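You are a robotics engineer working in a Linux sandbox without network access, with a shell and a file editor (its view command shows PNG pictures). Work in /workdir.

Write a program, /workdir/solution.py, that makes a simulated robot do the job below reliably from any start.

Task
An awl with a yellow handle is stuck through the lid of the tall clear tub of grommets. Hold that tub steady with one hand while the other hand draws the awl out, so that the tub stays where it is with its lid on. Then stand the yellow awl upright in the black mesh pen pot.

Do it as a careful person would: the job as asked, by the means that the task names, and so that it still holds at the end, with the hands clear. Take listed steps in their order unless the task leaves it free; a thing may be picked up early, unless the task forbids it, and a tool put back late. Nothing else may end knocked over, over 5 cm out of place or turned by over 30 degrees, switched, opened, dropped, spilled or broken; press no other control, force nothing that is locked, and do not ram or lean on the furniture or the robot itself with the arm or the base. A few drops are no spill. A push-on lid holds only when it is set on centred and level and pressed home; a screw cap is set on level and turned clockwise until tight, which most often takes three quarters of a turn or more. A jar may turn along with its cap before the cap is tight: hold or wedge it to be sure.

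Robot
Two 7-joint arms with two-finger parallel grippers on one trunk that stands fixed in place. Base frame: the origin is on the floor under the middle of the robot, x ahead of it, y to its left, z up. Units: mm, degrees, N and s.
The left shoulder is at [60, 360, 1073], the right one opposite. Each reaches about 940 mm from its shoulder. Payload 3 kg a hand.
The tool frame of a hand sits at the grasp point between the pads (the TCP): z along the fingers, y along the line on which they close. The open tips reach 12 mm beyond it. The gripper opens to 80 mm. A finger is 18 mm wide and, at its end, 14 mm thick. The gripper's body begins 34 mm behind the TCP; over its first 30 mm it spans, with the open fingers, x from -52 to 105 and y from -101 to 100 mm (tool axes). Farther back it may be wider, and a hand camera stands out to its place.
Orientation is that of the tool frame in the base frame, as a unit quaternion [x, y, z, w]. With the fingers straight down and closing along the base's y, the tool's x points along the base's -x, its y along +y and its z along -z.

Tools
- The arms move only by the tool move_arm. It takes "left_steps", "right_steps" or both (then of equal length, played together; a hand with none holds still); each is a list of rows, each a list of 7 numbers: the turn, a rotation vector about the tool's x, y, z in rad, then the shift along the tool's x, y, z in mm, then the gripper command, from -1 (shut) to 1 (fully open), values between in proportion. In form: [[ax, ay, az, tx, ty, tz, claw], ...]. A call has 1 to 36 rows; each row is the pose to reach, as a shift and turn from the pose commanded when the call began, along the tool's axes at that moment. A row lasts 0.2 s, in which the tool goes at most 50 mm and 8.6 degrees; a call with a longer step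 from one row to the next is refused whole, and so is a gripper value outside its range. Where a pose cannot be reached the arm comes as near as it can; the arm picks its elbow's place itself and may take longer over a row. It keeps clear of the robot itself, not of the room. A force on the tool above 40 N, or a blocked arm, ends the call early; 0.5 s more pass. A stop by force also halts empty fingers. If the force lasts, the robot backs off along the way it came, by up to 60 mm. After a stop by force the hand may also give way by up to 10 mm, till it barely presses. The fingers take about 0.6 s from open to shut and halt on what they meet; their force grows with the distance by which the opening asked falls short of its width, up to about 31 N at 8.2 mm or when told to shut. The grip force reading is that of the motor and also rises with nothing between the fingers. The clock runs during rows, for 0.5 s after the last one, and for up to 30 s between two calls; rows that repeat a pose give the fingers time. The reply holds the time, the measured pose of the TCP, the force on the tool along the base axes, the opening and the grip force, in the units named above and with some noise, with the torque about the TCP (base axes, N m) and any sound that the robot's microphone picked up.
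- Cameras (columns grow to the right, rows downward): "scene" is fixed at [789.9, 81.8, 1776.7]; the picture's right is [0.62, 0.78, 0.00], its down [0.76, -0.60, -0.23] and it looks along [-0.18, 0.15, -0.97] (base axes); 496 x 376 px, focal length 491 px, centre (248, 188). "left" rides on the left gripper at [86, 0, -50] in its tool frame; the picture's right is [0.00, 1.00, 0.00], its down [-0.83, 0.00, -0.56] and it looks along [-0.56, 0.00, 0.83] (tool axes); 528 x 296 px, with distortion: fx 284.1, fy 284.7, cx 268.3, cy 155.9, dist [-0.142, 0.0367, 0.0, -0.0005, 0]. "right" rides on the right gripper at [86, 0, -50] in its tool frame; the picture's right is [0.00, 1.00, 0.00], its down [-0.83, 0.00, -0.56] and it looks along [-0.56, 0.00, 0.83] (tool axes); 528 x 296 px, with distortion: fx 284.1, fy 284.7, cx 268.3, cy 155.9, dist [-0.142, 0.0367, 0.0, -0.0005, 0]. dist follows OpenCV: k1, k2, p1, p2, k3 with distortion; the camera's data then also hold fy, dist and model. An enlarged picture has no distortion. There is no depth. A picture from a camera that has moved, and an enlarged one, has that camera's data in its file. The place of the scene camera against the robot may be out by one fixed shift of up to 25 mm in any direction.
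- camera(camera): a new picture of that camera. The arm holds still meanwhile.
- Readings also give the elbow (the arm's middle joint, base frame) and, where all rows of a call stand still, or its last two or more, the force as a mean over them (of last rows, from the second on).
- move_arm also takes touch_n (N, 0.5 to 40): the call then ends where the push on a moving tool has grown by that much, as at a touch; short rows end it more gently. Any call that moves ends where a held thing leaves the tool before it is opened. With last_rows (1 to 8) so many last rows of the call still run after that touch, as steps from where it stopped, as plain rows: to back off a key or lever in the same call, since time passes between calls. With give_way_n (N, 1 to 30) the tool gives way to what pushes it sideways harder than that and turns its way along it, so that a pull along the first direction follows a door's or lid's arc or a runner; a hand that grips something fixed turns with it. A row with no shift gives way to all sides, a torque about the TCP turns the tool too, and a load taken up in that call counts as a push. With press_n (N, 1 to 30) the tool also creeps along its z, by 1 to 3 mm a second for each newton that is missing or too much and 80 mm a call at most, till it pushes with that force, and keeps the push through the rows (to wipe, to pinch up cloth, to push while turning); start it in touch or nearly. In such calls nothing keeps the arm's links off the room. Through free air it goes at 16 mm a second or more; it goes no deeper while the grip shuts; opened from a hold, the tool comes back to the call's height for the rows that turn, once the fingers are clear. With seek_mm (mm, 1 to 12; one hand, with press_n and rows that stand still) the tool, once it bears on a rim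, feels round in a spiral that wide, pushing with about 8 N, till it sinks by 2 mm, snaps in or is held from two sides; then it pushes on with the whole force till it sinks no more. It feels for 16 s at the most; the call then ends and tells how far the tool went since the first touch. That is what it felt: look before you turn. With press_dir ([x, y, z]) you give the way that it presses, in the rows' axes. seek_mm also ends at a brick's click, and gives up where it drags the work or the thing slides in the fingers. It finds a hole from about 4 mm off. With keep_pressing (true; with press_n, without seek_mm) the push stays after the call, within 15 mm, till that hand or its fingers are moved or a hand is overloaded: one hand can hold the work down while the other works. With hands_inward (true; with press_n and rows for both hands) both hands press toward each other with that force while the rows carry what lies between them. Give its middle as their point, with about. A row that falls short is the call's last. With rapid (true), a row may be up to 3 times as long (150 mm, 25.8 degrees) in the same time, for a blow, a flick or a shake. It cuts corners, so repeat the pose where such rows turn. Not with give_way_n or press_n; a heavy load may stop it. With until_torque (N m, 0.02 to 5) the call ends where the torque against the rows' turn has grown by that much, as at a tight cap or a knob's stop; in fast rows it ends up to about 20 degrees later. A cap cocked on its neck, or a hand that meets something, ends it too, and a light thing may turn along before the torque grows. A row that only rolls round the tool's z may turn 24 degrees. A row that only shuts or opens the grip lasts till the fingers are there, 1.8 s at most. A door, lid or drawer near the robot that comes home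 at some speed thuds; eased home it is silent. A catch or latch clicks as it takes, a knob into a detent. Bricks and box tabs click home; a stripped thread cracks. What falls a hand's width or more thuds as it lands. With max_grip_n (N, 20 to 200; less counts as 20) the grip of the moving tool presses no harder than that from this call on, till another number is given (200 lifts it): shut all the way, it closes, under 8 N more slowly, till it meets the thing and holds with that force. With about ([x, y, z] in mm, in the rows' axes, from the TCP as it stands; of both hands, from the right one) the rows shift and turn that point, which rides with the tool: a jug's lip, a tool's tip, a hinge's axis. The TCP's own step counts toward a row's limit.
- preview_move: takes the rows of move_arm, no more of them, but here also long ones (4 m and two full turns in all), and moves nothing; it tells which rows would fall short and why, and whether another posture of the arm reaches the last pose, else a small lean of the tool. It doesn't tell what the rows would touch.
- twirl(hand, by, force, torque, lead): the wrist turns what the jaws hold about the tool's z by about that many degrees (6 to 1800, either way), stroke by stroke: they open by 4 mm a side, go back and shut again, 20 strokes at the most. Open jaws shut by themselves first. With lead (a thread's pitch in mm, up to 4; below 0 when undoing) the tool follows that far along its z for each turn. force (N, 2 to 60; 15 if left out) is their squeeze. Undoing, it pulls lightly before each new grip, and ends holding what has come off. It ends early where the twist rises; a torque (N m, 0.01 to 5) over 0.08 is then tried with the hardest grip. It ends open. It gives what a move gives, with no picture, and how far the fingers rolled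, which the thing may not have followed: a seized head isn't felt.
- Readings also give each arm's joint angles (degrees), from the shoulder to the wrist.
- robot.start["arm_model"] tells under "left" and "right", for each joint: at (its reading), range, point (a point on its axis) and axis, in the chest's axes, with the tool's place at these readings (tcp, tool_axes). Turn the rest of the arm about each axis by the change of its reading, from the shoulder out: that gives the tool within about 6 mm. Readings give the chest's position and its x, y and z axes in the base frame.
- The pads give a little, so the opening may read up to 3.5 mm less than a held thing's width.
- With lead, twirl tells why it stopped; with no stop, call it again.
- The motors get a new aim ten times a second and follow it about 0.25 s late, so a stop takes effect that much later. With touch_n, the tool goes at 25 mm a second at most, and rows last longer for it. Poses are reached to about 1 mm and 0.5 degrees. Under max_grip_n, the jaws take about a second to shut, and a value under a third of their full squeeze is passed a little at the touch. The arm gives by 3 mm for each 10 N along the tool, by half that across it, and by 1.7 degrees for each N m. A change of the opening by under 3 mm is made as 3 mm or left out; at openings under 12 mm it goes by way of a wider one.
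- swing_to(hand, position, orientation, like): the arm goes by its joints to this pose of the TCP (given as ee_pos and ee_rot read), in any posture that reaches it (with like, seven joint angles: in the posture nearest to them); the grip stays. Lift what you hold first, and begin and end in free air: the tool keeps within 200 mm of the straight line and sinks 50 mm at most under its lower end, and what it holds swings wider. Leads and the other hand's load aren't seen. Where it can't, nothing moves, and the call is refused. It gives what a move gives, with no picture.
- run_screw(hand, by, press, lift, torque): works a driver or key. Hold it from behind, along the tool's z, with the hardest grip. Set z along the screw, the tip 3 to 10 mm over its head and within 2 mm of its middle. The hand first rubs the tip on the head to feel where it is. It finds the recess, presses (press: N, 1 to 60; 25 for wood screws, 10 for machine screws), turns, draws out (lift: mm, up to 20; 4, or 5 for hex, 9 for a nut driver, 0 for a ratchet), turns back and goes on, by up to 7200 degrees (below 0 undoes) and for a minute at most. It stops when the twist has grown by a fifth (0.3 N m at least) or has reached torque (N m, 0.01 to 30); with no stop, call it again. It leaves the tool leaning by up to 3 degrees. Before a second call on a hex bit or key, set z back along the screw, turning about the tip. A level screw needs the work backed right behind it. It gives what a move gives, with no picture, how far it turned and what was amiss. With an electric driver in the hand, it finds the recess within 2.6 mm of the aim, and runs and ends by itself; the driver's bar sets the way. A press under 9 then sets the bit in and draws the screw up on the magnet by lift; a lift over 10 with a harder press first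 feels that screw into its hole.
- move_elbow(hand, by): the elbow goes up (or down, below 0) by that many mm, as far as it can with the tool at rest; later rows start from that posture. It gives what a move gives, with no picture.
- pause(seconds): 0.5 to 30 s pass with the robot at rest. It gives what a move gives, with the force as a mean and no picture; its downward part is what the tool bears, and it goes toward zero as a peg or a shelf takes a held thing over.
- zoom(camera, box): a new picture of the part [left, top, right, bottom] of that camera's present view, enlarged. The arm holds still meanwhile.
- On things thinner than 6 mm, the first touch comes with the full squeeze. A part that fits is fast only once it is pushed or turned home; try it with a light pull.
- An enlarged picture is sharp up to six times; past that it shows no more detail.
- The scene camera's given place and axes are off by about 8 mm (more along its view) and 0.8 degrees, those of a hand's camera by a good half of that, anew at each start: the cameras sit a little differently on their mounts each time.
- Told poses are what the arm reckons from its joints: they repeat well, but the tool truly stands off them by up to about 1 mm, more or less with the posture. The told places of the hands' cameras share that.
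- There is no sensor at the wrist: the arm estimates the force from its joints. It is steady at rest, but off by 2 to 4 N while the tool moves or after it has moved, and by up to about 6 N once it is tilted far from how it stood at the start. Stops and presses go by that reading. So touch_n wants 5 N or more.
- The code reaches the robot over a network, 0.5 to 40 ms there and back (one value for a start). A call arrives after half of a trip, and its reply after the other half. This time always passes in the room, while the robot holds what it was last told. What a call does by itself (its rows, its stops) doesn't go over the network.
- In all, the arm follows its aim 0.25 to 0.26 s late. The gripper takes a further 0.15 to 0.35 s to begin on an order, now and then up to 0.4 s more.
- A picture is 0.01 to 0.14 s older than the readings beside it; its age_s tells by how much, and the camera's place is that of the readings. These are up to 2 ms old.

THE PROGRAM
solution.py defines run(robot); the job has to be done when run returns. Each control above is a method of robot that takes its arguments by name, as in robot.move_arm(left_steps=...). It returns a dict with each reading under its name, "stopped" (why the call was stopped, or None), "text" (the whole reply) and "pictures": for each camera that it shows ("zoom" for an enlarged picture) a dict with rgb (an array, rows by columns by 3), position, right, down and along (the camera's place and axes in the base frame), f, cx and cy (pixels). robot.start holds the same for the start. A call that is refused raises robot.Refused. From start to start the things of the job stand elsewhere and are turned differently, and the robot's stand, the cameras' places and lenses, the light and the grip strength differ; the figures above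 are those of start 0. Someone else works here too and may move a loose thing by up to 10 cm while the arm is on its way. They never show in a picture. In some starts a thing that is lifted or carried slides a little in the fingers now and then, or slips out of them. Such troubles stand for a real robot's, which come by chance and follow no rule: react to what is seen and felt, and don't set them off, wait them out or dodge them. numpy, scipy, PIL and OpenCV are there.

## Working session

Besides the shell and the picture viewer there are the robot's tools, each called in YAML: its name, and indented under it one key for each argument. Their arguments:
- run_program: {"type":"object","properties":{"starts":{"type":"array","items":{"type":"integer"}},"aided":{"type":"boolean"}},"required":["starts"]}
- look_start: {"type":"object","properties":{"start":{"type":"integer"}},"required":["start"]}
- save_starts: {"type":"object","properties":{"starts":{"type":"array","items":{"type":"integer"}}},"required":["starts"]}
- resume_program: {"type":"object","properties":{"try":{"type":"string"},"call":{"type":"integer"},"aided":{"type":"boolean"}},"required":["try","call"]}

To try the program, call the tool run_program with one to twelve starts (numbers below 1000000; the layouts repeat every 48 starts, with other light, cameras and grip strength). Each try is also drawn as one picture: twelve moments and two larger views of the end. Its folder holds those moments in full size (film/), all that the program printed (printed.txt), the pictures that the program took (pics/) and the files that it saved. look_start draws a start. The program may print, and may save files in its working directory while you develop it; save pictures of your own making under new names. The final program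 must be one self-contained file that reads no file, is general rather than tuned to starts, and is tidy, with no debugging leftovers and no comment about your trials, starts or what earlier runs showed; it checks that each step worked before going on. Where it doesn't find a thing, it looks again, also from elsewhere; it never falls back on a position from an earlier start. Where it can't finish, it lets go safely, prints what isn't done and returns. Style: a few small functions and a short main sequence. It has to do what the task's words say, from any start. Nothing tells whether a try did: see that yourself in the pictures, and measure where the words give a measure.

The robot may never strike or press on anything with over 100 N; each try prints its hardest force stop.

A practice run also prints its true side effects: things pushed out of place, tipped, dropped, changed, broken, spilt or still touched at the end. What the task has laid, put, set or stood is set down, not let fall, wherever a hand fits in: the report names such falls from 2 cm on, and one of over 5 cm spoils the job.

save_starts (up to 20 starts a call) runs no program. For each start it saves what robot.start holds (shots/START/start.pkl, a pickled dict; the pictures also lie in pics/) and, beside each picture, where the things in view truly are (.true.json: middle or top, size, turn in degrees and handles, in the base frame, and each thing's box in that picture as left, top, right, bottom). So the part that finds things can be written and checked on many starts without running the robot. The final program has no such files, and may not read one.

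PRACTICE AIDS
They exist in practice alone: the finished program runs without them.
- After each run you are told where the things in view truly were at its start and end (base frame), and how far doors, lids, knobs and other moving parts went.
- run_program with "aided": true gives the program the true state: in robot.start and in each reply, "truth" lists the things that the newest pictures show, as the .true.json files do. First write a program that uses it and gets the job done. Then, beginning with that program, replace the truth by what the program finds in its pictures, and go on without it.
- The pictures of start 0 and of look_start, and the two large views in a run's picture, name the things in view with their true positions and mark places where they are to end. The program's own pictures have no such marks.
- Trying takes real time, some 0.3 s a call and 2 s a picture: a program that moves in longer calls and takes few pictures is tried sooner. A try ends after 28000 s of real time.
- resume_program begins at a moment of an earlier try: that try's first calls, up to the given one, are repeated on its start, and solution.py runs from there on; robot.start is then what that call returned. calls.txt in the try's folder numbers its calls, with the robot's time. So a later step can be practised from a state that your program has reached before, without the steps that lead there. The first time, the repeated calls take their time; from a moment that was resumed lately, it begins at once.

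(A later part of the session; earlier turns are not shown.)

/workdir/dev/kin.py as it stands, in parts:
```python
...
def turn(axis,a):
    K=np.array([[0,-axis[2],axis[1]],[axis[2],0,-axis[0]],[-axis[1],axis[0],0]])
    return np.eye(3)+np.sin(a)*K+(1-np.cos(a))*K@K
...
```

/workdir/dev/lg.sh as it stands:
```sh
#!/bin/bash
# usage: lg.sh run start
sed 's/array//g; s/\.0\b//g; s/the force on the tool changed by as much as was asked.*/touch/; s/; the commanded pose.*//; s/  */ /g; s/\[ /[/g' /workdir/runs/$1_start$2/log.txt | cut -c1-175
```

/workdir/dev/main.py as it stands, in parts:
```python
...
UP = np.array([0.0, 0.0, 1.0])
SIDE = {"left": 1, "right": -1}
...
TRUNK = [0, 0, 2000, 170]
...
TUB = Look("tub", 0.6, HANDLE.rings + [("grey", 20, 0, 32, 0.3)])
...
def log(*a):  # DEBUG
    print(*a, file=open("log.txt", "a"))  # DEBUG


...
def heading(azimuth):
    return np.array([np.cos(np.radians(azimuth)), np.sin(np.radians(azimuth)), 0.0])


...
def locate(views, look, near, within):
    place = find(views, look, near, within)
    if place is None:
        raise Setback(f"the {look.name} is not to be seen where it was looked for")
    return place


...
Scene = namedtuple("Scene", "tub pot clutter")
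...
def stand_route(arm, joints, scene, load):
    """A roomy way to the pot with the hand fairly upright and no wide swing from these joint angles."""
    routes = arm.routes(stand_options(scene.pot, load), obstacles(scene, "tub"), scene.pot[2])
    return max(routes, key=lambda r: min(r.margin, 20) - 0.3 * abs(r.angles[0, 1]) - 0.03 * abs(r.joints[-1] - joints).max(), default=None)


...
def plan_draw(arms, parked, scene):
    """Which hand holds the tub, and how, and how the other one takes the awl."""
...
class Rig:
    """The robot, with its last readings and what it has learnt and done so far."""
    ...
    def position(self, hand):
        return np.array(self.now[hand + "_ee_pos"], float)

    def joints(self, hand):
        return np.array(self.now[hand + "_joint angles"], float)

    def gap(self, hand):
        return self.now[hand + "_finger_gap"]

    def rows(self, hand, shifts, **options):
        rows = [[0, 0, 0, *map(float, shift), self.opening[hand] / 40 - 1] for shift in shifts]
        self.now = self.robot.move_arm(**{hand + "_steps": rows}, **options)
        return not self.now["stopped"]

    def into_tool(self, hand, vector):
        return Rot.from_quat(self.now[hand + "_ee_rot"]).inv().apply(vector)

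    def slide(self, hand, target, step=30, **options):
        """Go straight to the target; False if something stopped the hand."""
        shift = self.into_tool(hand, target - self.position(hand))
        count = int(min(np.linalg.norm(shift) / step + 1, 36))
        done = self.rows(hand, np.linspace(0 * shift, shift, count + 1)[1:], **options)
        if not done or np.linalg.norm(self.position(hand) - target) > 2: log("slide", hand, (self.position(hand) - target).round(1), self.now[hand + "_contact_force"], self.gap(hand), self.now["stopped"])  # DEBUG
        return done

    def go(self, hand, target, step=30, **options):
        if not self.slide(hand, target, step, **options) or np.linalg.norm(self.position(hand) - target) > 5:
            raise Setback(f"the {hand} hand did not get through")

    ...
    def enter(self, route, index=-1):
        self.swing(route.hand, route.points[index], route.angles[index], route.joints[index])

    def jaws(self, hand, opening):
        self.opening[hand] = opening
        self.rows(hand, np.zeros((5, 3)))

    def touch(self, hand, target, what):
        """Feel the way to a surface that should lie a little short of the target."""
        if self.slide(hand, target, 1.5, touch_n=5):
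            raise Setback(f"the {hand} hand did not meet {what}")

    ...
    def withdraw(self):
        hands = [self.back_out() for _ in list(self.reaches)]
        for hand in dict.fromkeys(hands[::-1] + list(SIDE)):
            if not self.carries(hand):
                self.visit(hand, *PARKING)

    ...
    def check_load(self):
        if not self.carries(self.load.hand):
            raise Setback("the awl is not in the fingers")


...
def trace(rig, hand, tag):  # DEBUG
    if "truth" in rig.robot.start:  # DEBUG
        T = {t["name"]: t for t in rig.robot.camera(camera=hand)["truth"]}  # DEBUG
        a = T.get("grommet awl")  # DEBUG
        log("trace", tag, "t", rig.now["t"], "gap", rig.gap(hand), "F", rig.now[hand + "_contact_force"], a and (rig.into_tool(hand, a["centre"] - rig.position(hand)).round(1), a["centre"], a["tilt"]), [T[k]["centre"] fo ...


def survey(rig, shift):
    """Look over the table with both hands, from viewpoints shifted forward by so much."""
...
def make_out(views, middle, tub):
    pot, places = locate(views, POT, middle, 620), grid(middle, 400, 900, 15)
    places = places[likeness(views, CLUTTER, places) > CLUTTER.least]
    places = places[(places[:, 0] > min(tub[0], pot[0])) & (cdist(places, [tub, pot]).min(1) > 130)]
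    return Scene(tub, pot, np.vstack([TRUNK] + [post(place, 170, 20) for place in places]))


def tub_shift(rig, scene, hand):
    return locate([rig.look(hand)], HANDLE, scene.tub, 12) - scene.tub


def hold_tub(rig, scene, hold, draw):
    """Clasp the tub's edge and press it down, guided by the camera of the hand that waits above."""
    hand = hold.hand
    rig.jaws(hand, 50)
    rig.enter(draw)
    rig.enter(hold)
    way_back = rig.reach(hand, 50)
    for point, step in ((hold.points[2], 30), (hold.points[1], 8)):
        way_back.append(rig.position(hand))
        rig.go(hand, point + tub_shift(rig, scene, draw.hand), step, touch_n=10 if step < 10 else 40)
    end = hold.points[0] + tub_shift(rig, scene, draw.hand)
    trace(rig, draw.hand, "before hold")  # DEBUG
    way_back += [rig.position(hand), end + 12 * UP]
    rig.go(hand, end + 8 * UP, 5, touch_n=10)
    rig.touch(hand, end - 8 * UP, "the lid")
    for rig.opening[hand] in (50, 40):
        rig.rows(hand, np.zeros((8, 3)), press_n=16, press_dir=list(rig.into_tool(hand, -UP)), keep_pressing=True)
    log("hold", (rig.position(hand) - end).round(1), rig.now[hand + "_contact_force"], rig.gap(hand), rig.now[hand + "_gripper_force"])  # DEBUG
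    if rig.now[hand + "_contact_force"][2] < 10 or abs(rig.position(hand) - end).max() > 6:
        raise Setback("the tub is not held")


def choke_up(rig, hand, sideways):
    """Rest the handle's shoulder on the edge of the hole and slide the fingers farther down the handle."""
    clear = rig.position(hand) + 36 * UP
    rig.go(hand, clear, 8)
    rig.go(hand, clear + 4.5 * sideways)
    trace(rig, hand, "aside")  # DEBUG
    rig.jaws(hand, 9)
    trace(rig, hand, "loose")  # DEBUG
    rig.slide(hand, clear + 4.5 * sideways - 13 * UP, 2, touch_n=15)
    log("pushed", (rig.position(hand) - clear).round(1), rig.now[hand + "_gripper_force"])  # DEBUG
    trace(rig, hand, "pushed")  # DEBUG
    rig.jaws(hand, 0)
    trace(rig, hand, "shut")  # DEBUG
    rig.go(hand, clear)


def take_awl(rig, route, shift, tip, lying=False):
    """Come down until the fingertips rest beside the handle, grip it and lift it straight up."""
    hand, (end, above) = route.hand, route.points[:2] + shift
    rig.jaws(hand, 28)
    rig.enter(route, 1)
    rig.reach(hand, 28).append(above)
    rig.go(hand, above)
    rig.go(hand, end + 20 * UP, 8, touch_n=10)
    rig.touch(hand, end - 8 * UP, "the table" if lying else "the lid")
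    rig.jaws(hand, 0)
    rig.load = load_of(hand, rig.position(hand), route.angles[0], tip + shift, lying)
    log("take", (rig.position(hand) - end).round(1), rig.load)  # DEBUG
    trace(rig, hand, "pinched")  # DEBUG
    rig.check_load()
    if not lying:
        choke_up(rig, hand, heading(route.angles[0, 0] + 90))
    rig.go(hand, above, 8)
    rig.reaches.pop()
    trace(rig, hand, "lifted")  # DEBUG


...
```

View /tmp/m.png

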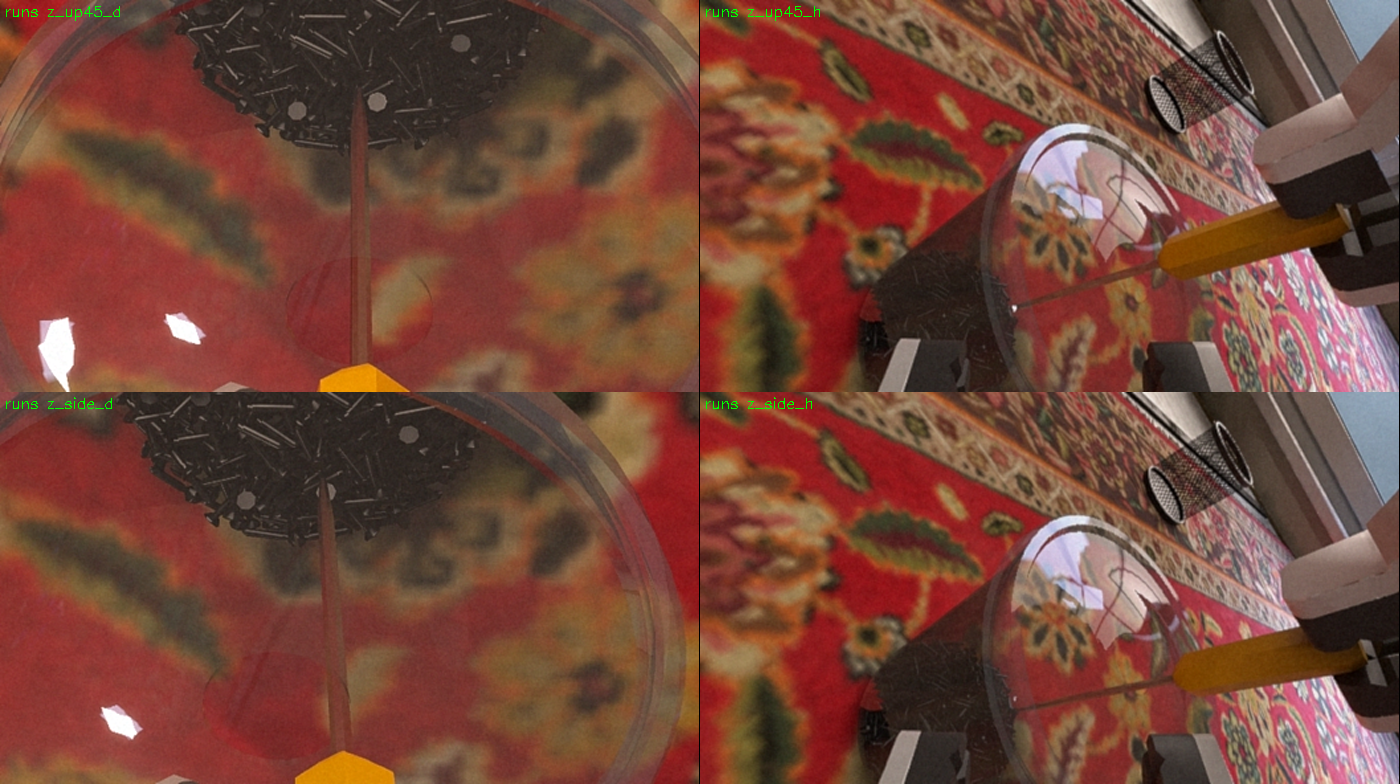

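```bash
cd /workdir; for d in runs/01[5-9]_* runs/02[0-7]_*; do f=$d/log.txt; [ -f $f ] || continue; g=$(grep -m1 'pinched' $f | sed 's/.*gap \([0-9.]*\).*/\1/'); l=$(grep -c 'left the tool' $d/calls.txt $f $d/printed.txt | awk -F: '{s+=$2} END{print s}'); [ -n "$g" ] && echo -n "$(basename $d | sed 's/_start/:/') g=$g lost=$l | "; done; echo; head -c 600 runs/024_start11/calls.txt; for r in 024 025; do for s in 8 11 14 21; do echo == $r $s; bash dev/lg.sh $r $s | grep -E 'trace (pinched|lifted|lookout|entry|down)|left the' | sed 's/, \[\[.*//; s/ \[\[.*//; s/F \[[^]]*\]//' | head -6 | cut -c1-120; done; done
```

```text
021:10 g=10.3 lost=0 | 021:11 g=10.6 lost=0 | 021:14 g=9.7 lost=1 | 021:21 g=10.9 lost=2 | 021:33 g=11.1 lost=0 | 026:14 g=10.8 lost=4 | 026:21 g=10.6 lost=2 | 026:24 g=11.0 lost=0 | 026:25 g=10.8 lost=0 | 026:26 g=9.9 lost=0 | 026:27 g=9.8 lost=0 | 026:28 g=9.8 lost=0 | 026:29 g=10.6 lost=0 | 026:3 g=10.0 lost=0 | 026:30 g=10.4 lost=0 | 026:31 g=10.9 lost=0 | 026:8 g=10.4 lost=0 | 027:11 g=9.6 lost=0 | 027:14 g=9.9 lost=0 | 027:21 g=10.6 lost=0 | 027:32 g=10.5 lost=0 | 
1 1.9 s swing_to
2 3.2 s swing_to
3 14.9 s move_arm
4 17.2 s swing_to
5 18.7 s move_arm
6 21.0 s move_arm
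7 22.9 s move_arm
8 26.6 s move_arm
9 26.6 s camera
10 28.7 s swing_to
11 29.7 s swing_to
12 29.7 s camera
13 31.8 s swing_to
14 33.2 s swing_to
15 35.0 s swing_to
16 35.0 s camera
17 36.3 s swing_to
18 36.3 s camera
== 024 8
== 024 11
== 024 14
== 024 21
== 025 8
== 025 11
== 025 14
== 025 21
```

```bash
cd /workdir; for d in 021_start14 021_start21 024_start8 024_start11 024_start14 024_start21 024_start12 025_start8 025_start11 025_start14 025_start21; do echo == $d; cat runs/$d/log.txt | sed 's/array//g; s/  */ /g' | grep -v '^find' | cut -c1-130 | tail -n 9; done | head -120
```

```text
== 021_start14
trace held t 68.0 gap 80.0 F [0.3, 1.0, 0.6] (([-42.7, 2.5, 246.2]), [602.0, -210.0, 820.0], 2) [[604.0, -210.0, 812.0], [522.0, 6
slide left [-0.7 -0.1 8.2] [-0.3, 0.3, 0.7] 27.8 stopped in row 24 (left hand): the force on the tool changed by as much as was as
trace pinched t 84.8 gap 9.7 F [1.1, 1.0, 1.9] (([10.6, 0.5, 62.1]), [603.0, -210.0, 819.0], 1) [[605.0, -210.0, 812.0], [522.0, 6
trace eased t 86.1 gap 9.7 F [0.5, 0.4, -2.3] (([11.3, 0.2, 61.2]), [603.0, -209.0, 829.0], 1) [[605.0, -210.0, 812.0], [522.0, 6.
slide left [0.1 0. 8.1] [0.7, 0.8, 0.3] 21.6 stopped in row 16 (left hand): the force on the tool changed by as much as was asked;
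trace regripped t 94.1 gap 9.7 F [2.2, 1.4, 0.8] (([10.5, 2.7, 60.5]), [605.0, -210.0, 820.0], 4) [[605.0, -210.0, 812.0], [522.0,
trace drawn t 98.4 gap 9.4 F [1.5, 0.8, -0.3] (([10. , -0.1, 63. ]), [603.0, -211.0, 967.0], 2) [[605.0, -210.0, 812.0], [522.0, 6
slide right [-0.2 1. -4.5] [-1.5, 0.3, -1.6] 49.9 None
trace waited t 109.5 gap 9.4 F [-0.3, -0.8, -0.9] (([10.1, 0.2, 62.4]), [604.0, -211.0, 967.0], 2) [[605.0, -209.0, 812.0], [522.0
== 021_start21
trace held t 58.9 gap 80.1 F [-1.0, 0.4, 0.2] (([-49.2, -0.4, 253.3]), [649.0, -261.0, 820.0], 2) [[651.0, -261.0, 812.0], [539.0,
slide left [-0.4 0. 9.3] [-0.8, 0.2, 1.3] 28.3 stopped in row 23 (left hand): the force on the tool changed by as much as was aske
trace pinched t 75.9 gap 10.9 F [-0.1, 0.6, 1.4] (([31.1, 0.7, 53.5]), [649.0, -260.0, 820.0], 2) [[651.0, -260.0, 812.0], [539.0,
trace eased t 77.3 gap 11.2 F [-0.9, -0.1, 0.7] (([31.3, 2.4, 54.1]), [650.0, -260.0, 829.0], 3) [[651.0, -260.0, 812.0], [539.0, 
slide left [ 0. -0.3 9.3] [-1.9, 0.6, 0.8] 21.8 stopped in row 15 (left hand): the force on the tool changed by as much as was ask
trace regripped t 85.6 gap 10.9 F [-0.8, 0.9, 0.5] (([31.9, 1.6, 52.7]), [650.0, -259.0, 820.0], 3) [[651.0, -260.0, 812.0], [539.
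trace drawn t 89.9 gap 10.9 F [-0.7, 0.8, -0.4] (([31.9, 2.1, 53.4]), [650.0, -260.0, 968.0], 3) [[651.0, -260.0, 812.0], [539.0, 
slide right [-0.2 0.2 -4.2] [0.2, 0.5, -2.0] 49.8 None
trace waited t 101.3 gap 10.9 F [-1.0, 0.7, -0.8] (([31.2, 1.6, 53.5]), [650.0, -261.0, 968.0], 2) [[651.0, -259.0, 812.0], [539.0
== 024_start8
slide left [ 0.3 -0.8 9.3] [2.2, 0.5, 0.8] 28.1 stopped in row 8 (left hand): the force on the tool changed by as much as was aske
== 024_start11
slide right [-0.1 -0.3 7.1] [-1.2, 0.6, 0.8] 27.8 stopped in row 9 (right hand): the force on the tool changed by as much as was a
== 024_start14
slide left [ 0.7 -0.3 9. ] [0.3, 1.6, 0.4] 27.6 stopped in row 10 (left hand): the force on the tool changed by as much as was ask
== 024_start21
slide left [ 0.2 -0.2 10. ] [-0.7, 1.1, 1.8] 28.3 stopped in row 8 (left hand): the force on the tool changed by as much as was as
== 024_start12
slide right [ 0.2 -1.1 7.2] [-0.6, -0.4, 1.1] 28.5 stopped in row 8 (right hand): the force on the tool changed by as much as was 
== 025_start8
slide left [ 0.7 -0.3 9.3] [0.0, 1.0, 0.5] 28.1 stopped in row 8 (left hand): the force on the tool changed by as much as was aske
== 025_start11
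slide right [ 0.6 -0.8 7.2] [-1.4, 1.6, 2.0] 27.8 stopped in row 9 (right hand): the force on the tool changed by as much as was a
== 025_start14
slide left [ 0.1 -0.3 9. ] [1.8, 1.0, -0.3] 27.6 stopped in row 9 (left hand): the force on the tool changed by as much as was ask
== 025_start21
slide left [ 1. -0.7 10. ] [-0.8, 0.1, 1.2] 28.3 stopped in row 8 (left hand): the force on the tool changed by as much as was ask
```

```bash
cd /workdir; cat > dev/e14.py <<'E'


def run(robot):
    rig = Rig(robot)
    views = survey(rig, 0); middle = np.array([600.0, 0, rig.table])
    scene = make_out(views, middle, locate(views, TUB, middle, 620))
    rig.withdraw()
    hold, draw = plan_draw(rig.arms, {hand: rig.joints(hand) for hand in SIDE}, scene)
    hold_tub(rig, scene, hold, draw)
    shift = tub_shift(rig, scene, draw.hand)
    hand, (end, above) = draw.hand, draw.points[:2] + shift
    rig.jaws(hand, 28); rig.enter(draw, 1); rig.go(hand, above); rig.go(hand, end + 20 * UP, 8, touch_n=10)
    rig.touch(hand, end - 8 * UP, "lid"); rig.jaws(hand, 0)
    p = rig.position(hand); side = heading(draw.angles[0, 0] + 90)
    rig.go(hand, p + 60 * UP, 8); trace(rig, hand, "up")
    rig.go(hand, p + 60 * UP + 5 * side); trace(rig, hand, "aside")
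    rig.slide(hand, p + 5 * UP + 5 * side, 2, touch_n=5); trace(rig, hand, "down"); log("height", rig.position(hand) - p)
    q = rig.position(hand)
    rig.jaws(hand, 9.5); trace(rig, hand, "loose"); log(rig.now[hand + "_gripper_force"])
    rig.slide(hand, q - 7 * UP, 1, touch_n=20); trace(rig, hand, "pushed"); log("height", rig.position(hand) - p)
    rig.jaws(hand, 0); trace(rig, hand, "shut")
    rig.go(hand, above, 8); trace(rig, hand, "lifted")
E
cat dev/main.py dev/e14.py > solution.py
```

```text
(no output)
```

run_program:
  starts: [32,26]
  aided: true

```text
start 32: the program ran to its end; ended at 100 s after 48 calls; force stops 0; side effects: tub tall is still touched; tub tall/cap is still touched; awl yellow is still touched; picture: runs/029_start32/film.png
truly, at the start (base frame, mm): tall tub middle [600.0, -38.0, 812.0], turned -90.0 degrees; grommet awl middle [599.0, -38.0, 819.0], turned -70.0 degrees; pen pot middle [651.0, 384.0, 809.0], turned -37.0 degrees; tall tub lid middle [600.0, -38.0, 863.0], turned -90.0 degrees
truly, at the end (base frame, mm): tall tub middle [603.0, -35.0, 812.0], turned -96.0 degrees; grommet awl middle [602.0, -35.0, 968.0], turned -75.0 degrees; pen pot middle [651.0, 384.0, 809.0], turned -37.0 degrees; tall tub lid middle [604.0, -36.0, 863.0], turned -97.0 degrees

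start 26: the program ran to its end; ended at 95 s after 48 calls; force stops 0; side effects: tub tall/cap is still touched; awl yellow is still touched; picture: runs/029_start26/film.png
truly, at the start (base frame, mm): tall tub middle [650.0, -76.0, 812.0], turned -90.0 degrees; grommet awl middle [649.0, -76.0, 819.0], turned -70.0 degrees; pen pot middle [659.0, 405.0, 809.0], turned -43.0 degrees; tall tub lid middle [650.0, -76.0, 863.0], turned -90.0 degrees
truly, at the end (base frame, mm): tall tub middle [652.0, -75.0, 812.0], turned -94.0 degrees; grommet awl middle [651.0, -76.0, 970.0], turned -73.0 degrees; pen pot middle [659.0, 405.0, 809.0], turned -43.0 degrees; tall tub lid middle [652.0, -76.0, 863.0], turned -95.0 degrees
```

```bash
cd /workdir; for s in 32 26; do bash dev/lg.sh 029 $s | sed 's/, \[\[.*//; s/ \[\[.*//' | tail -12; done
```

```text
trace up t 83 gap 10.8 F [0.4, 0.2, -0.2] (([0.9, -0. , 58.9]), [602, -36, 879], 2)
trace aside t 83.7 gap 10.8 F [-0.5, 1.3, 0.3] (([1.1, -0.5, 59.3]), [607, -37, 880], 2)
trace down t 89.8 gap 10.7 F [-1.3, 1.3, 0.8] (([2.5, -0.6, 59.8]), [606, -35, 824], 4)
height [4.6 0. 5. ]
trace loose t 91.3 gap 11.3 F [-0.2, 0.8, -0.5] (([2.4, -1.2, 59. ]), [605, -35, 825], 4)
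7.6
slide left [0.2 0.1 2.3] [-0.6, 1.6, 3.8] 11.3 None
trace pushed t 93.4 gap 11.3 F [-0.6, 1.6, 3.8] (([2.5, -0.9, 59.1]), [606, -35, 820], 4)
height [4.8 0.1 0.3]
trace shut t 95.3 gap 10.7 F [0.1, 1.8, 4.9] (([2.6, -0.9, 59.9]), [606, -35, 819], 4)
slide left [0.7 -0.1 -2. ] [0.8, 0.6, -0.8] 10.7 None
trace lifted t 99.7 gap 10.7 F [0.8, 0.6, -0.8] (([2.7, -0.6, 59.7]), [602, -35, 968], 4)
slide left [0. -0.2 7.4] [-1.3, -0.5, -0.2] 28.2 stopped in row 17 (left hand): touch
trace up t 80.9 gap 9.9 F [-1, 1.3, -1.3] (([4.1, -1.2, 59.8]), [651, -77, 879], 2)
trace aside t 81.6 gap 9.9 F [-1.7, -1.5, 0.5] (([4.3, -1.5, 59.6]), [656, -78, 880], 2)
slide left [-0.7 -0.2 26.1] [-0.5, 1.6, 1.5] 9.9 stopped in row 18 (left hand): touch
trace down t 85.7 gap 9.9 F [-0.5, 1.6, 1.5] (([4.3, -1.2, 59.6]), [655, -78, 851], 2)
height [4.1 -1.5 31.1]
trace loose t 87.2 gap 9.9 F [-0.3, 1.6, 1.8] (([4.4, -1.2, 59.6]), [655, -78, 851], 2)
25.4
trace pushed t 89.4 gap 9.9 F [-3.4, 0.6, -1.2] (([4.8, -1.7, 60.2]), [655, -77, 843], 2)
height [4.5 -1.2 23.7]
trace shut t 90.9 gap 9.9 F [-3, 0.8, -2.1] (([4.9, -1.8, 60.1]), [655, -77, 843], 2)
trace lifted t 94.7 gap 9.9 F [-1.8, 0.6, -0.1] (([4.5, -1. , 60.4]), [651, -76, 970], 2)
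```

```bash
cd /workdir; cat dev/e12.py; for s in 8 11 14 21; do echo == $s; cut -c1-150 runs/025_start$s/printed.txt | head -14; done; for s in 8 11 14 21 12 33; do echo == $s; cut -c1-150 runs/024_start$s/printed.txt | head -8; done
```

```text
def inhand(rig,hand):
    a={t['name']:t for t in rig.robot.camera(camera=hand)['truth']}.get('grommet awl')
    return '%s g%.1f'%(a and rig.into_tool(hand,a['centre']-rig.position(hand)).round().astype(int),rig.gap(hand))
def run(robot):
    rig=Rig(robot); T={t['name']:np.array([*t['centre'][:2],760.]) for t in robot.start['truth']}
    scene=Scene(T['tall tub']-[2.4,0,0],T['pen pot'],np.array([TRUNK],float)); pot=scene.pot
    for hand in SIDE: rig.park(hand)
    hold,draw=plan_draw(rig.arms,{h:rig.joints(h) for h in SIDE},scene); hand=draw.hand
    rig.jaws(hand,28); rig.enter(draw,1); end,out=draw.points[:2]; rig.go(hand,end+8*UP)
    rig.slide(hand,end-8*UP,1.5,touch_n=5); rig.jaws(hand,6.5); length=rig.position(hand)[2]-764
    o=[hand,draw.angles[0,1],'len %.1f'%length,rig.now[hand+'_gripper_force']]
    rig.go(hand,out,10); o.append(inhand(rig,hand))
    robot.zoom(camera=hand,box=[180,150,356,296])
    route=stand_route(rig.arms[hand],rig.joints(hand),scene,draw.angles[0,1],length)
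    try:
        for i in range(2):
            rig.enter(route); rig.enter(route,1); o.append(inhand(rig,hand)); rig.enter(draw,1)
        o.append(inhand(rig,hand))
    except Setback as e: o.append('LOST at %s'%rig.position(hand))
    print(*o)
== 8
left 15.0 len 117.1 17.8 [14 -1 60] g11.0 [14  0 60] g9.9 [15  0 61] g9.9 [14 -1 63] g9.6
== 11
right 0.0 len 114.3 19.4 [-2 -1 59] g9.9 [-2  0 59] g9.9 [-2  0 59] g9.9 [-3 -1 59] g9.9
== 14
left 15.0 len 117.4 16.1 [17  0 60] g9.9 [17  0 60] g9.9 [17  0 59] g9.9 [16 -1 60] g9.9
== 21
swing left [ -5.  18.  45. 103.  -8.  61. -62.] [ 15.3  51.6  46.5  64.  -23.5  54.9 -30.6] stopped (left hand): the held thing left the tool; the com
left 30.0 len 118.1 20.7 [33 -1 53] g11.2 LOST at [ 634.5 -221.1 1056. ]
== 8
left 15.0 len 116.4 35.6 [17  0 59] g9.9 [17 -1 61] g10.4 [17 -1 62] g9.3 LOST at [ 704.8  -47.8 1035.4]
== 11
right 0.0 len 114.4 36.3 [-2 -2 59] g10.6 [-1 -2 59] g10.6 [-1 -2 59] g9.6 [ 0  0 61] g9.6
== 14
left 15.0 len 117.3 29.8 [17  0 60] g9.7 [17  0 61] g9.7 [17  0 62] g9.7 [17  0 62] g9.7
== 21
left 30.0 len 117.5 33.5 [30  2 54] g10.9 [31  0 55] g9.5 LOST at [ 569.6  -54.2 1066.1]
== 12
right 0.0 len 115.4 39.4 [-1 -1 60] g9.6 [ 0 -1 60] g9.6 [ 0 -1 60] g9.6 [-1  0 59] g9.6
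== 33
left 45.0 len 117.4 19.9 [44  1 44] g11.1 [44  2 43] g11.1 [44  2 43] g11.1 [43  2 44] g11.1
```

```bash
cd /workdir; python3 - <<'E'
s=open('dev/main.py').read()
a=s.index('def choke_up'); b=s.index('def take_awl(')
s=s[:a]+'''def choke_up(rig, hand, azimuth, deeper=6):
    """Rest the awl on the lid, leaning on one finger, and slide the fingers farther down the handle."""
    clear, lean = rig.position(hand) + 113 * UP, Rot.from_rotvec(7 * heading(azimuth), degrees=True)
    aside = clear + 6 * heading(azimuth + 90)
    rig.go(hand, clear, 8)
    trace(rig, hand, "clear")  # DEBUG
    rig.go(hand, aside, 2, turn=lean)
    rig.touch(hand, aside - 20 * UP, "the lid with the awl")
    trace(rig, hand, "rested")  # DEBUG
    rig.jaws(hand, 14)
    trace(rig, hand, "loose")  # DEBUG
    rig.go(hand, rig.position(hand) - deeper * lean.apply(UP), 2)
    rig.jaws(hand, 0)
    trace(rig, hand, "shut")  # DEBUG
    rig.check_load()
    rig.go(hand, aside + 10 * UP, 5, turn=lean.inv())


'''+s[b:]
s=s.replace("choke_up(rig, hand, heading(route.angles[0, 0] + 90))","choke_up(rig, hand, route.angles[0, 0])")
s=s.replace('''    def rows(self, hand, shifts, **options):
        rows = [[0, 0, 0, *map(float, shift), self.opening[hand] / 40 - 1] for shift in shifts]
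''','''    def rows(self, hand, moves, **options):
        rows = [[*map(float, move), self.opening[hand] / 40 - 1] for move in moves]
''')
s=s.replace('''step=30, **options):
        """Go straight to the target; False if something stopped the hand."""
        shift = self.into_tool(hand, target - self.position(hand))
        count = int(min(np.linalg.norm(shift) / step + 1, 36))
        done = self.rows(hand, np.linspace(0 * shift, shift, count + 1)[1:], **options)''','''step=30, turn=Rot.identity(), **options):
        """Go straight to the target; False if something stopped the hand."""
        move = self.into_tool(hand, [turn.as_rotvec(), target - self.position(hand)]).ravel()
        count = int(min(np.linalg.norm(move) / step + 1, 36))
        done = self.rows(hand, np.linspace(0 * move, move, count + 1)[1:], **options)''')
s=s.replace("np.zeros((5, 3))","np.zeros((5, 6))").replace("np.zeros((8, 3))","np.zeros((8, 6))")
open('dev/main.py','w').write(s)
E
cat > dev/e15.py <<'E'


def inhand(rig,hand):
    a={t['name']:t for t in rig.robot.camera(camera=hand)['truth']}.get('grommet awl')
    return '%s g%.1f'%(a and rig.into_tool(hand,a['centre']-rig.position(hand)).round().astype(int),rig.gap(hand))
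def run(robot):
    rig=Rig(robot); T={t['name']:np.array([*t['centre'][:2],760.]) for t in robot.start['truth']}
    scene=Scene(T['tall tub']-[1.5,0,0],T['pen pot'],np.array([TRUNK],float)); pot=scene.pot
    rig.withdraw()
    hold,draw=plan_draw(rig.arms,{h:rig.joints(h) for h in SIDE},scene); hand=draw.hand
    o=[hand,draw.angles[0,1]]
    try:
        take_awl(rig,draw,np.zeros(3),scene.tub+4*UP); o.append(inhand(rig,hand))
        route=stand_route(rig.arms[hand],rig.joints(hand),scene,rig.load)
        for i in range(3):
            rig.enter(route); rig.enter(route,1); o.append(inhand(rig,hand)); rig.enter(draw,1)
        o.append(inhand(rig,hand))
    except Setback as e: o.append('LOST at %s %s'%(rig.position(hand),e))
    print(*o)
E
cat dev/main.py dev/e15.py > solution.py
```

```text
(no output)
```

run_program:
  starts: [8,11,14,21,33]
  aided: true

```text
start 8: the program ran to its end; ended at 40 s after 19 calls; force stops 0; side effects: none; picture: runs/030_start8/film.png
truly, at the start (base frame, mm): tall tub middle [700.0, -110.0, 812.0], turned -90.0 degrees; grommet awl middle [699.0, -110.0, 819.0], turned -70.0 degrees; pen pot middle [629.0, 297.0, 809.0], turned 1.0 degrees; tall tub lid middle [700.0, -110.0, 863.0], turned -90.0 degrees
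truly, at the end (base frame, mm): tall tub middle [700.0, -110.0, 812.0], turned -90.0 degrees; grommet awl middle [628.0, -282.0, 765.0], turned 97.0 degrees; pen pot middle [629.0, 297.0, 809.0], turned 1.0 degrees; tall tub lid middle [700.0, -110.0, 863.0], turned -90.0 degrees
right 15.0 LOST at [ 693.  -105.2  975.5] the awl is not in the fingers

start 11: the program ran to its end; ended at 41 s after 19 calls; force stops 0; side effects: none; picture: runs/030_start11/film.png
truly, at the start (base frame, mm): tall tub middle [596.0, -200.0, 812.0], turned -90.0 degrees; grommet awl middle [595.0, -200.0, 819.0], turned -70.0 degrees; pen pot middle [715.0, -58.0, 809.0], turned -162.0 degrees; tall tub lid middle [596.0, -200.0, 863.0], turned -90.0 degrees
truly, at the end (base frame, mm): tall tub middle [597.0, -200.0, 812.0], turned -90.0 degrees; grommet awl middle [619.0, -137.0, 765.0], turned -10.0 degrees; pen pot middle [715.0, -58.0, 809.0], turned -162.0 degrees; tall tub lid middle [597.0, -200.0, 863.0], turned -90.0 degrees
right 0.0 LOST at [ 587.6 -198.2  973.2] the awl is not in the fingers

start 14: the program ran to its end; ended at 53 s after 36 calls; force stops 0; side effects: awl yellow is still touched; picture: runs/030_start14/film.png
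truly, at the start (base frame, mm): tall tub middle [600.0, -215.0, 812.0], turned -90.0 degrees; grommet awl middle [599.0, -215.0, 819.0], turned -70.0 degrees; pen pot middle [522.0, 6.0, 809.0], turned 71.0 degrees; tall tub lid middle [600.0, -215.0, 863.0], turned -90.0 degrees
truly, at the end (base frame, mm): tall tub middle [603.0, -217.0, 812.0], turned -91.0 degrees; grommet awl middle [599.0, -215.0, 969.0], turned -90.0 degrees; pen pot middle [522.0, 6.0, 809.0], turned 71.0 degrees; tall tub lid middle [603.0, -217.0, 863.0], turned -91.0 degrees
right 0.0 [-1  0 54] g10.8 [-1 -1 54] g10.8 [-3  1 55] g9.9 [-2  0 58] g9.9 [-1  0 60] g9.7

start 21: the program ran to its end; ended at 55 s after 36 calls; force stops 0; side effects: awl yellow is still touched; picture: runs/030_start21/film.png
truly, at the start (base frame, mm): tall tub middle [650.0, -261.0, 812.0], turned -90.0 degrees; grommet awl middle [649.0, -261.0, 819.0], turned -70.0 degrees; pen pot middle [539.0, -96.0, 809.0], turned -135.0 degrees; tall tub lid middle [650.0, -261.0, 863.0], turned -90.0 degrees
truly, at the end (base frame, mm): tall tub middle [649.0, -260.0, 812.0], turned -90.0 degrees; grommet awl middle [648.0, -261.0, 967.0], turned -90.0 degrees; pen pot middle [539.0, -96.0, 809.0], turned -135.0 degrees; tall tub lid middle [649.0, -260.0, 863.0], turned -90.0 degrees
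right 0.0 [ 3  0 54] g11.2 [ 1  1 55] g11.2 [ 0  1 59] g9.5 [ 1  0 61] g9.5 [ 1  0 62] g9.5

start 33: the program ran to its end; ended at 63 s after 36 calls; force stops 0; side effects: awl yellow is still touched; picture: runs/030_start33/film.png
truly, at the start (base frame, mm): tall tub middle [785.0, -150.0, 812.0], turned -90.0 degrees; grommet awl middle [784.0, -150.0, 819.0], turned -70.0 degrees; pen pot middle [775.0, 359.0, 809.0], turned 123.0 degrees; tall tub lid middle [785.0, -150.0, 863.0], turned -90.0 degrees
truly, at the end (base frame, mm): tall tub middle [783.0, -152.0, 812.0], turned -90.0 degrees; grommet awl middle [785.0, -152.0, 974.0], turned -71.0 degrees; pen pot middle [775.0, 359.0, 809.0], turned 123.0 degrees; tall tub lid middle [783.0, -152.0, 863.0], turned -90.0 degrees
left 45.0 [36  0 41] g11.1 [37  0 41] g11.1 [37  0 41] g11.1 [37  0 41] g11.1 [37  0 41] g11.1
```

```bash
cd /workdir; for s in 8 11 14 21 33; do echo == $s; bash dev/lg.sh 030 $s | sed 's/, \[\[.*//; s/ \[\[.*//; s/F \[[^]]*\]//' | grep trace; done
```

```text
== 8
trace pinched t 28.1 gap 10.7  (([15.1, -0.2, 59.2]), [699, -110, 819], 1)
trace clear t 31.6 gap 10.7  (([15.3, -0.8, 59.1]), [699, -111, 932], 1)
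trace rested t 35.5 gap 10.7  (([14.4, -0.3, 58.9]), [690, -100, 921], 6)
trace loose t 37.1 gap 13.9  (([15.2, -1.1, 58.6]), [690, -101, 921], 7)
trace shut t 40.3 gap 0  (([216.7, -103.3, 148.9]), [628, -282, 765], 90)
== 11
trace pinched t 27.6 gap 9.9  (([0.6, -2.1, 58.2]), [596, -201, 820], 2)
trace clear t 31.1 gap 9.9  (([0.3, -1.5, 58.3]), [596, -200, 933], 2)
trace rested t 35.2 gap 9.9  (([0.6, -0.6, 58.8]), [582, -197, 921], 6)
trace loose t 37.5 gap 13.8  (([-0.8, -2.3, 58.6]), [584, -196, 921], 7)
trace shut t 40.6 gap 0  (([-67.1, -40.6, 204.8]), [619, -137, 765], 90)
== 14
trace pinched t 26.2 gap 10.8  (([-0. , -1.2, 59.3]), [600, -215, 820], 2)
trace clear t 29.7 gap 10.8  (([0.1, -2. , 59. ]), [600, -216, 932], 2)
trace rested t 33.6 gap 10.8  (([0.7, -1.4, 59.3]), [589, -209, 921], 6)
trace loose t 35.2 gap 13.8  (([-0.5, -1.6, 59.3]), [589, -209, 921], 6)
trace shut t 38.2 gap 10.8  (([-1.2, -0.3, 53.9]), [588, -207, 921], 7)
trace lifted t 41.2 gap 10.8  (([-1.2, -0.4, 54.3]), [599, -214, 975], 1)
== 21
trace pinched t 25.4 gap 10.9  (([0.1, 0.8, 60.6]), [649, -261, 819], 1)
trace clear t 29 gap 10.9  (([-0.1, 0.2, 60.3]), [649, -261, 932], 1)
trace rested t 32.9 gap 10.9  (([-0.5, 0.3, 59.8]), [638, -254, 921], 7)
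trace loose t 34.5 gap 13.7  (([0.4, -0.2, 59.7]), [638, -255, 921], 8)
trace shut t 37.8 gap 11.2  (([1.9, -0.1, 53.8]), [637, -256, 921], 8)
trace lifted t 40.9 gap 11.2  (([2.6, 0.4, 53.8]), [647, -263, 975], 3)
== 33
trace pinched t 27 gap 10.8  (([44. , -0.9, 44.4]), [783, -151, 819], 1)
trace clear t 30.6 gap 10.8  (([43.6, -0.3, 44.9]), [784, -151, 931], 1)
trace rested t 34.7 gap 10.8  (([43.7, -0.8, 44.1]), [795, -144, 921], 6)
trace loose t 36.3 gap 13.8  (([43.5, -0.2, 44.3]), [795, -145, 921], 7)
trace shut t 39.6 gap 11.1  (([37.2, 0.3, 41.9]), [797, -147, 921], 7)
trace lifted t 42.7 gap 11.1  (([36. , -0.1, 41.3]), [785, -153, 974], 3)
```

```bash
cd /workdir; python3 - <<'E'
s=open('dev/main.py').read()
a=s.index('def choke_up'); b=s.index('def take_awl(')
s=s[:a]+'''def choke_up(rig, hand, azimuth, deeper=6):
    """Rest the tip on the lid beside the hole, ease the grip and slide the fingers farther down the handle."""
    clear = rig.position(hand) + 110 * UP
    aside = clear + 20 * heading(azimuth + 90)
    rig.go(hand, clear, 8)
    trace(rig, hand, "clear")  # DEBUG
    rig.go(hand, aside, 8)
    rig.touch(hand, aside - 17 * UP, "the lid with the awl")
    trace(rig, hand, "rested")  # DEBUG
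    z = rig.position(hand)[2]
    rig.jaws(hand, rig.gap(hand) - 0.8)
    log("grip", rig.now[hand + "_gripper_force"])  # DEBUG
    trace(rig, hand, "loose")  # DEBUG
    rig.slide(hand, rig.position(hand) - (deeper + 2) * UP, 1, touch_n=20)
    log("gained", round(z - rig.position(hand)[2], 1))  # DEBUG
    trace(rig, hand, "pushed")  # DEBUG
    rig.jaws(hand, 0)
    trace(rig, hand, "shut")  # DEBUG
    rig.check_load()


'''+s[b:]
open('dev/main.py','w').write(s)
E
sed -i 's/range(3)/range(1)/' dev/e15.py; cat dev/main.py dev/e15.py > solution.py
```

```text
(no output)
```

run_program:
  starts: [8,11,12,21,33]
  aided: true

```text
start 8: the program ran to its end; ended at 40 s after 21 calls; force stops 0; side effects: awl yellow is still touched; picture: runs/031_start8/film.png
truly, at the start (base frame, mm): tall tub middle [700.0, -110.0, 812.0], turned -90.0 degrees; grommet awl middle [699.0, -110.0, 819.0], turned -70.0 degrees; pen pot middle [629.0, 297.0, 809.0], turned 1.0 degrees; tall tub lid middle [700.0, -110.0, 863.0], turned -90.0 degrees
truly, at the end (base frame, mm): tall tub middle [700.0, -110.0, 812.0], turned -90.0 degrees; grommet awl middle [700.0, -109.0, 965.0], turned -70.0 degrees; pen pot middle [629.0, 297.0, 809.0], turned 1.0 degrees; tall tub lid middle [700.0, -110.0, 863.0], turned -90.0 degrees
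right 15.0 LOST at [ 698.7 -110.2 1023.3] the right hand did not get through

start 11: the program ran to its end; ended at 43 s after 21 calls; force stops 0; side effects: awl yellow is still touched; picture: runs/031_start11/film.png
truly, at the start (base frame, mm): tall tub middle [596.0, -200.0, 812.0], turned -90.0 degrees; grommet awl middle [595.0, -200.0, 819.0], turned -70.0 degrees; pen pot middle [715.0, -58.0, 809.0], turned -162.0 degrees; tall tub lid middle [596.0, -200.0, 863.0], turned -90.0 degrees
truly, at the end (base frame, mm): tall tub middle [595.0, -200.0, 812.0], turned -90.0 degrees; grommet awl middle [592.0, -201.0, 962.0], turned -73.0 degrees; pen pot middle [715.0, -58.0, 809.0], turned -162.0 degrees; tall tub lid middle [595.0, -200.0, 863.0], turned -90.0 degrees
right 0.0 LOST at [ 592.8 -200.7 1021.2] the right hand did not get through

start 12: the program ran to its end; ended at 48 s after 28 calls; force stops 0; side effects: awl yellow is still touched; picture: runs/031_start12/film.png
truly, at the start (base frame, mm): tall tub middle [700.0, -215.0, 812.0], turned -90.0 degrees; grommet awl middle [699.0, -215.0, 819.0], turned -70.0 degrees; pen pot middle [525.0, 228.0, 809.0], turned -63.0 degrees; tall tub lid middle [700.0, -215.0, 863.0], turned -90.0 degrees
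truly, at the end (base frame, mm): tall tub middle [702.0, -216.0, 812.0], turned -90.0 degrees; grommet awl middle [698.0, -215.0, 974.0], turned -76.0 degrees; pen pot middle [525.0, 228.0, 809.0], turned -63.0 degrees; tall tub lid middle [702.0, -216.0, 863.0], turned -90.0 degrees
right 0.0 [ 1  0 54] g9.9 [ 1  0 55] g9.9 [ 1  0 55] g9.9

start 21: the program ran to its end; ended at 43 s after 21 calls; force stops 0; side effects: none; picture: runs/031_start21/film.png
truly, at the start (base frame, mm): tall tub middle [650.0, -261.0, 812.0], turned -90.0 degrees; grommet awl middle [649.0, -261.0, 819.0], turned -70.0 degrees; pen pot middle [539.0, -96.0, 809.0], turned -135.0 degrees; tall tub lid middle [650.0, -261.0, 863.0], turned -90.0 degrees
truly, at the end (base frame, mm): tall tub middle [649.0, -260.0, 812.0], turned -90.0 degrees; grommet awl middle [438.0, -354.0, 765.0], turned -129.0 degrees; pen pot middle [539.0, -96.0, 809.0], turned -135.0 degrees; tall tub lid middle [649.0, -260.0, 863.0], turned -90.0 degrees
right 0.0 LOST at [ 647.  -260.  1020.5] the right hand did not get through

start 33: the program ran to its end; ended at 50 s after 28 calls; force stops 0; side effects: awl yellow is still touched; picture: runs/031_start33/film.png
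truly, at the start (base frame, mm): tall tub middle [785.0, -150.0, 812.0], turned -90.0 degrees; grommet awl middle [784.0, -150.0, 819.0], turned -70.0 degrees; pen pot middle [775.0, 359.0, 809.0], turned 123.0 degrees; tall tub lid middle [785.0, -150.0, 863.0], turned -90.0 degrees
truly, at the end (base frame, mm): tall tub middle [783.0, -151.0, 812.0], turned -90.0 degrees; grommet awl middle [786.0, -150.0, 971.0], turned -91.0 degrees; pen pot middle [775.0, 359.0, 809.0], turned 123.0 degrees; tall tub lid middle [783.0, -151.0, 863.0], turned -90.0 degrees
left 45.0 [40  0 42] g10.0 [40  0 43] g10.0 [40  1 42] g10.0
```

```bash
cd /workdir; for s in 8 11 12 21 33; do echo == $s; bash dev/lg.sh 031 $s | sed 's/, \[\[.*//; s/ \[\[.*//' | grep -E 'trace|grip|gained' | grep -v -E 'pinched|clear'; done
```

```text
== 8
trace rested t 32.7 gap 10.7 F [0.6, 0.3, 1.6] (([14.3, -0.4, 59.1]), [686, -95, 921], 1)
grip 6.4
trace loose t 34.2 gap 11.3 F [0.6, 0.3, 1.3] (([14.3, -0.4, 59.1]), [686, -95, 921], 1)
gained 2
trace pushed t 36.6 gap 11.6 F [1, 1.8, 10.7] (([13.4, 0.4, 57.3]), [687, -94, 921], 1)
trace shut t 38.5 gap 11 F [1.2, 1.7, 10.5] (([13.5, 0.8, 57.2]), [686, -94, 921], 1)
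== 11
trace rested t 34.8 gap 9.6 F [0.3, 0.7, 1.5] (([-0.6, -0.4, 59. ]), [576, -194, 921], 0)
grip 8.9
trace loose t 36.4 gap 10.2 F [0.2, 0.7, 1.2] (([-0.6, -0.4, 59. ]), [576, -194, 921], 0)
gained 0.3
trace pushed t 38.7 gap 10.2 F [-0.3, 0.6, 15.3] (([0.8, 0.7, 58.7]), [576, -194, 921], 1)
trace shut t 40.8 gap 9.6 F [-0.7, 0.5, 15] (([1. , 1.1, 58.6]), [576, -194, 921], 1)
== 12
trace rested t 33.1 gap 9.6 F [-0.4, 1.2, 1.4] (([0.8, -0.4, 59.8]), [680, -211, 921], 1)
grip 7
trace loose t 34.7 gap 10.2 F [-0.3, 1.3, 1] (([0.8, -0.4, 59.8]), [680, -211, 921], 1)
gained 4.6
trace pushed t 37 gap 10.5 F [-0.3, 1.2, 6.8] (([0.7, 0.7, 55.2]), [680, -210, 921], 0)
trace shut t 39 gap 9.9 F [-0.1, 1.1, 5.8] (([1.2, 0.1, 55.1]), [680, -210, 921], 0)
trace lifted t 41.2 gap 9.9 F [-0.6, 0.7, -1.9] (([1.2, -0.4, 54.5]), [698, -216, 971], 0)
== 21
trace rested t 35.5 gap 10.9 F [-0.2, 0.3, 0.9] (([-1. , 0.3, 60.5]), [632, -251, 921], 1)
grip 5.9
trace loose t 37.1 gap 11.5 F [-0.2, 0.2, 0.6] (([-1. , 0.3, 60.5]), [632, -251, 921], 1)
gained 4.1
trace pushed t 39.5 gap 11.8 F [0.1, 2, 6.6] (([-0.3, 0.5, 56.4]), [632, -251, 921], 1)
trace shut t 41.4 gap 10.9 F [0, 1.7, 7.5] (([-0.9, 0. , 55.9]), [632, -251, 921], 1)
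== 33
trace rested t 33.7 gap 10.8 F [1, 3.2, 3.1] (([43.2, -1.3, 45.1]), [802, -141, 921], 2)
grip 3.4
trace loose t 35.3 gap 11.6 F [0.9, 3, 2.5] (([43.2, -1.3, 45.1]), [802, -141, 921], 2)
gained 4.2
trace pushed t 38 gap 11.6 F [-1.7, 4.1, 6.9] (([40.4, -0.9, 42. ]), [802, -141, 921], 2)
trace shut t 40 gap 11.1 F [-2.4, 3.4, 7.4] (([40.2, -1.1, 41.6]), [802, -141, 921], 2)
trace lifted t 42 gap 10 F [0, 2.1, 0.7] (([40. , 0.1, 42.4]), [784, -152, 967], 1)
```

```bash
cd /workdir; bash dev/lg.sh 031 21 | tail -3; bash dev/lg.sh 031 8 | tail -2; tail -4 runs/031_start21/calls.txt
```

```text
trace pushed t 39.5 gap 11.8 F [0.1, 2, 6.6] (([-0.3, 0.5, 56.4]), [632, -251, 921], 1) [[649, -260, 812], [539, -96, 809]]
trace shut t 41.4 gap 10.9 F [0, 1.7, 7.5] (([-0.9, 0. , 55.9]), [632, -251, 921], 1) [[649, -260, 812], [539, -96, 809]]
slide right [-1.5 1. -8.5] [-0.4, 0.3, -2.6] 0 stopped in row 7 (right hand): the held thing left the tool
trace shut t 38.5 gap 11 F [1.2, 1.7, 10.5] (([13.5, 0.8, 57.2]), [686, -94, 921], 1) [[700, -110, 812], [629, 297, 809]]
slide right [0.2 -0.2 -5.7] [-0.4, 1.1, -0.7] 11 None
18 39.5 s camera
19 41.4 s move_arm
20 41.5 s camera
21 43.1 s move_arm
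```

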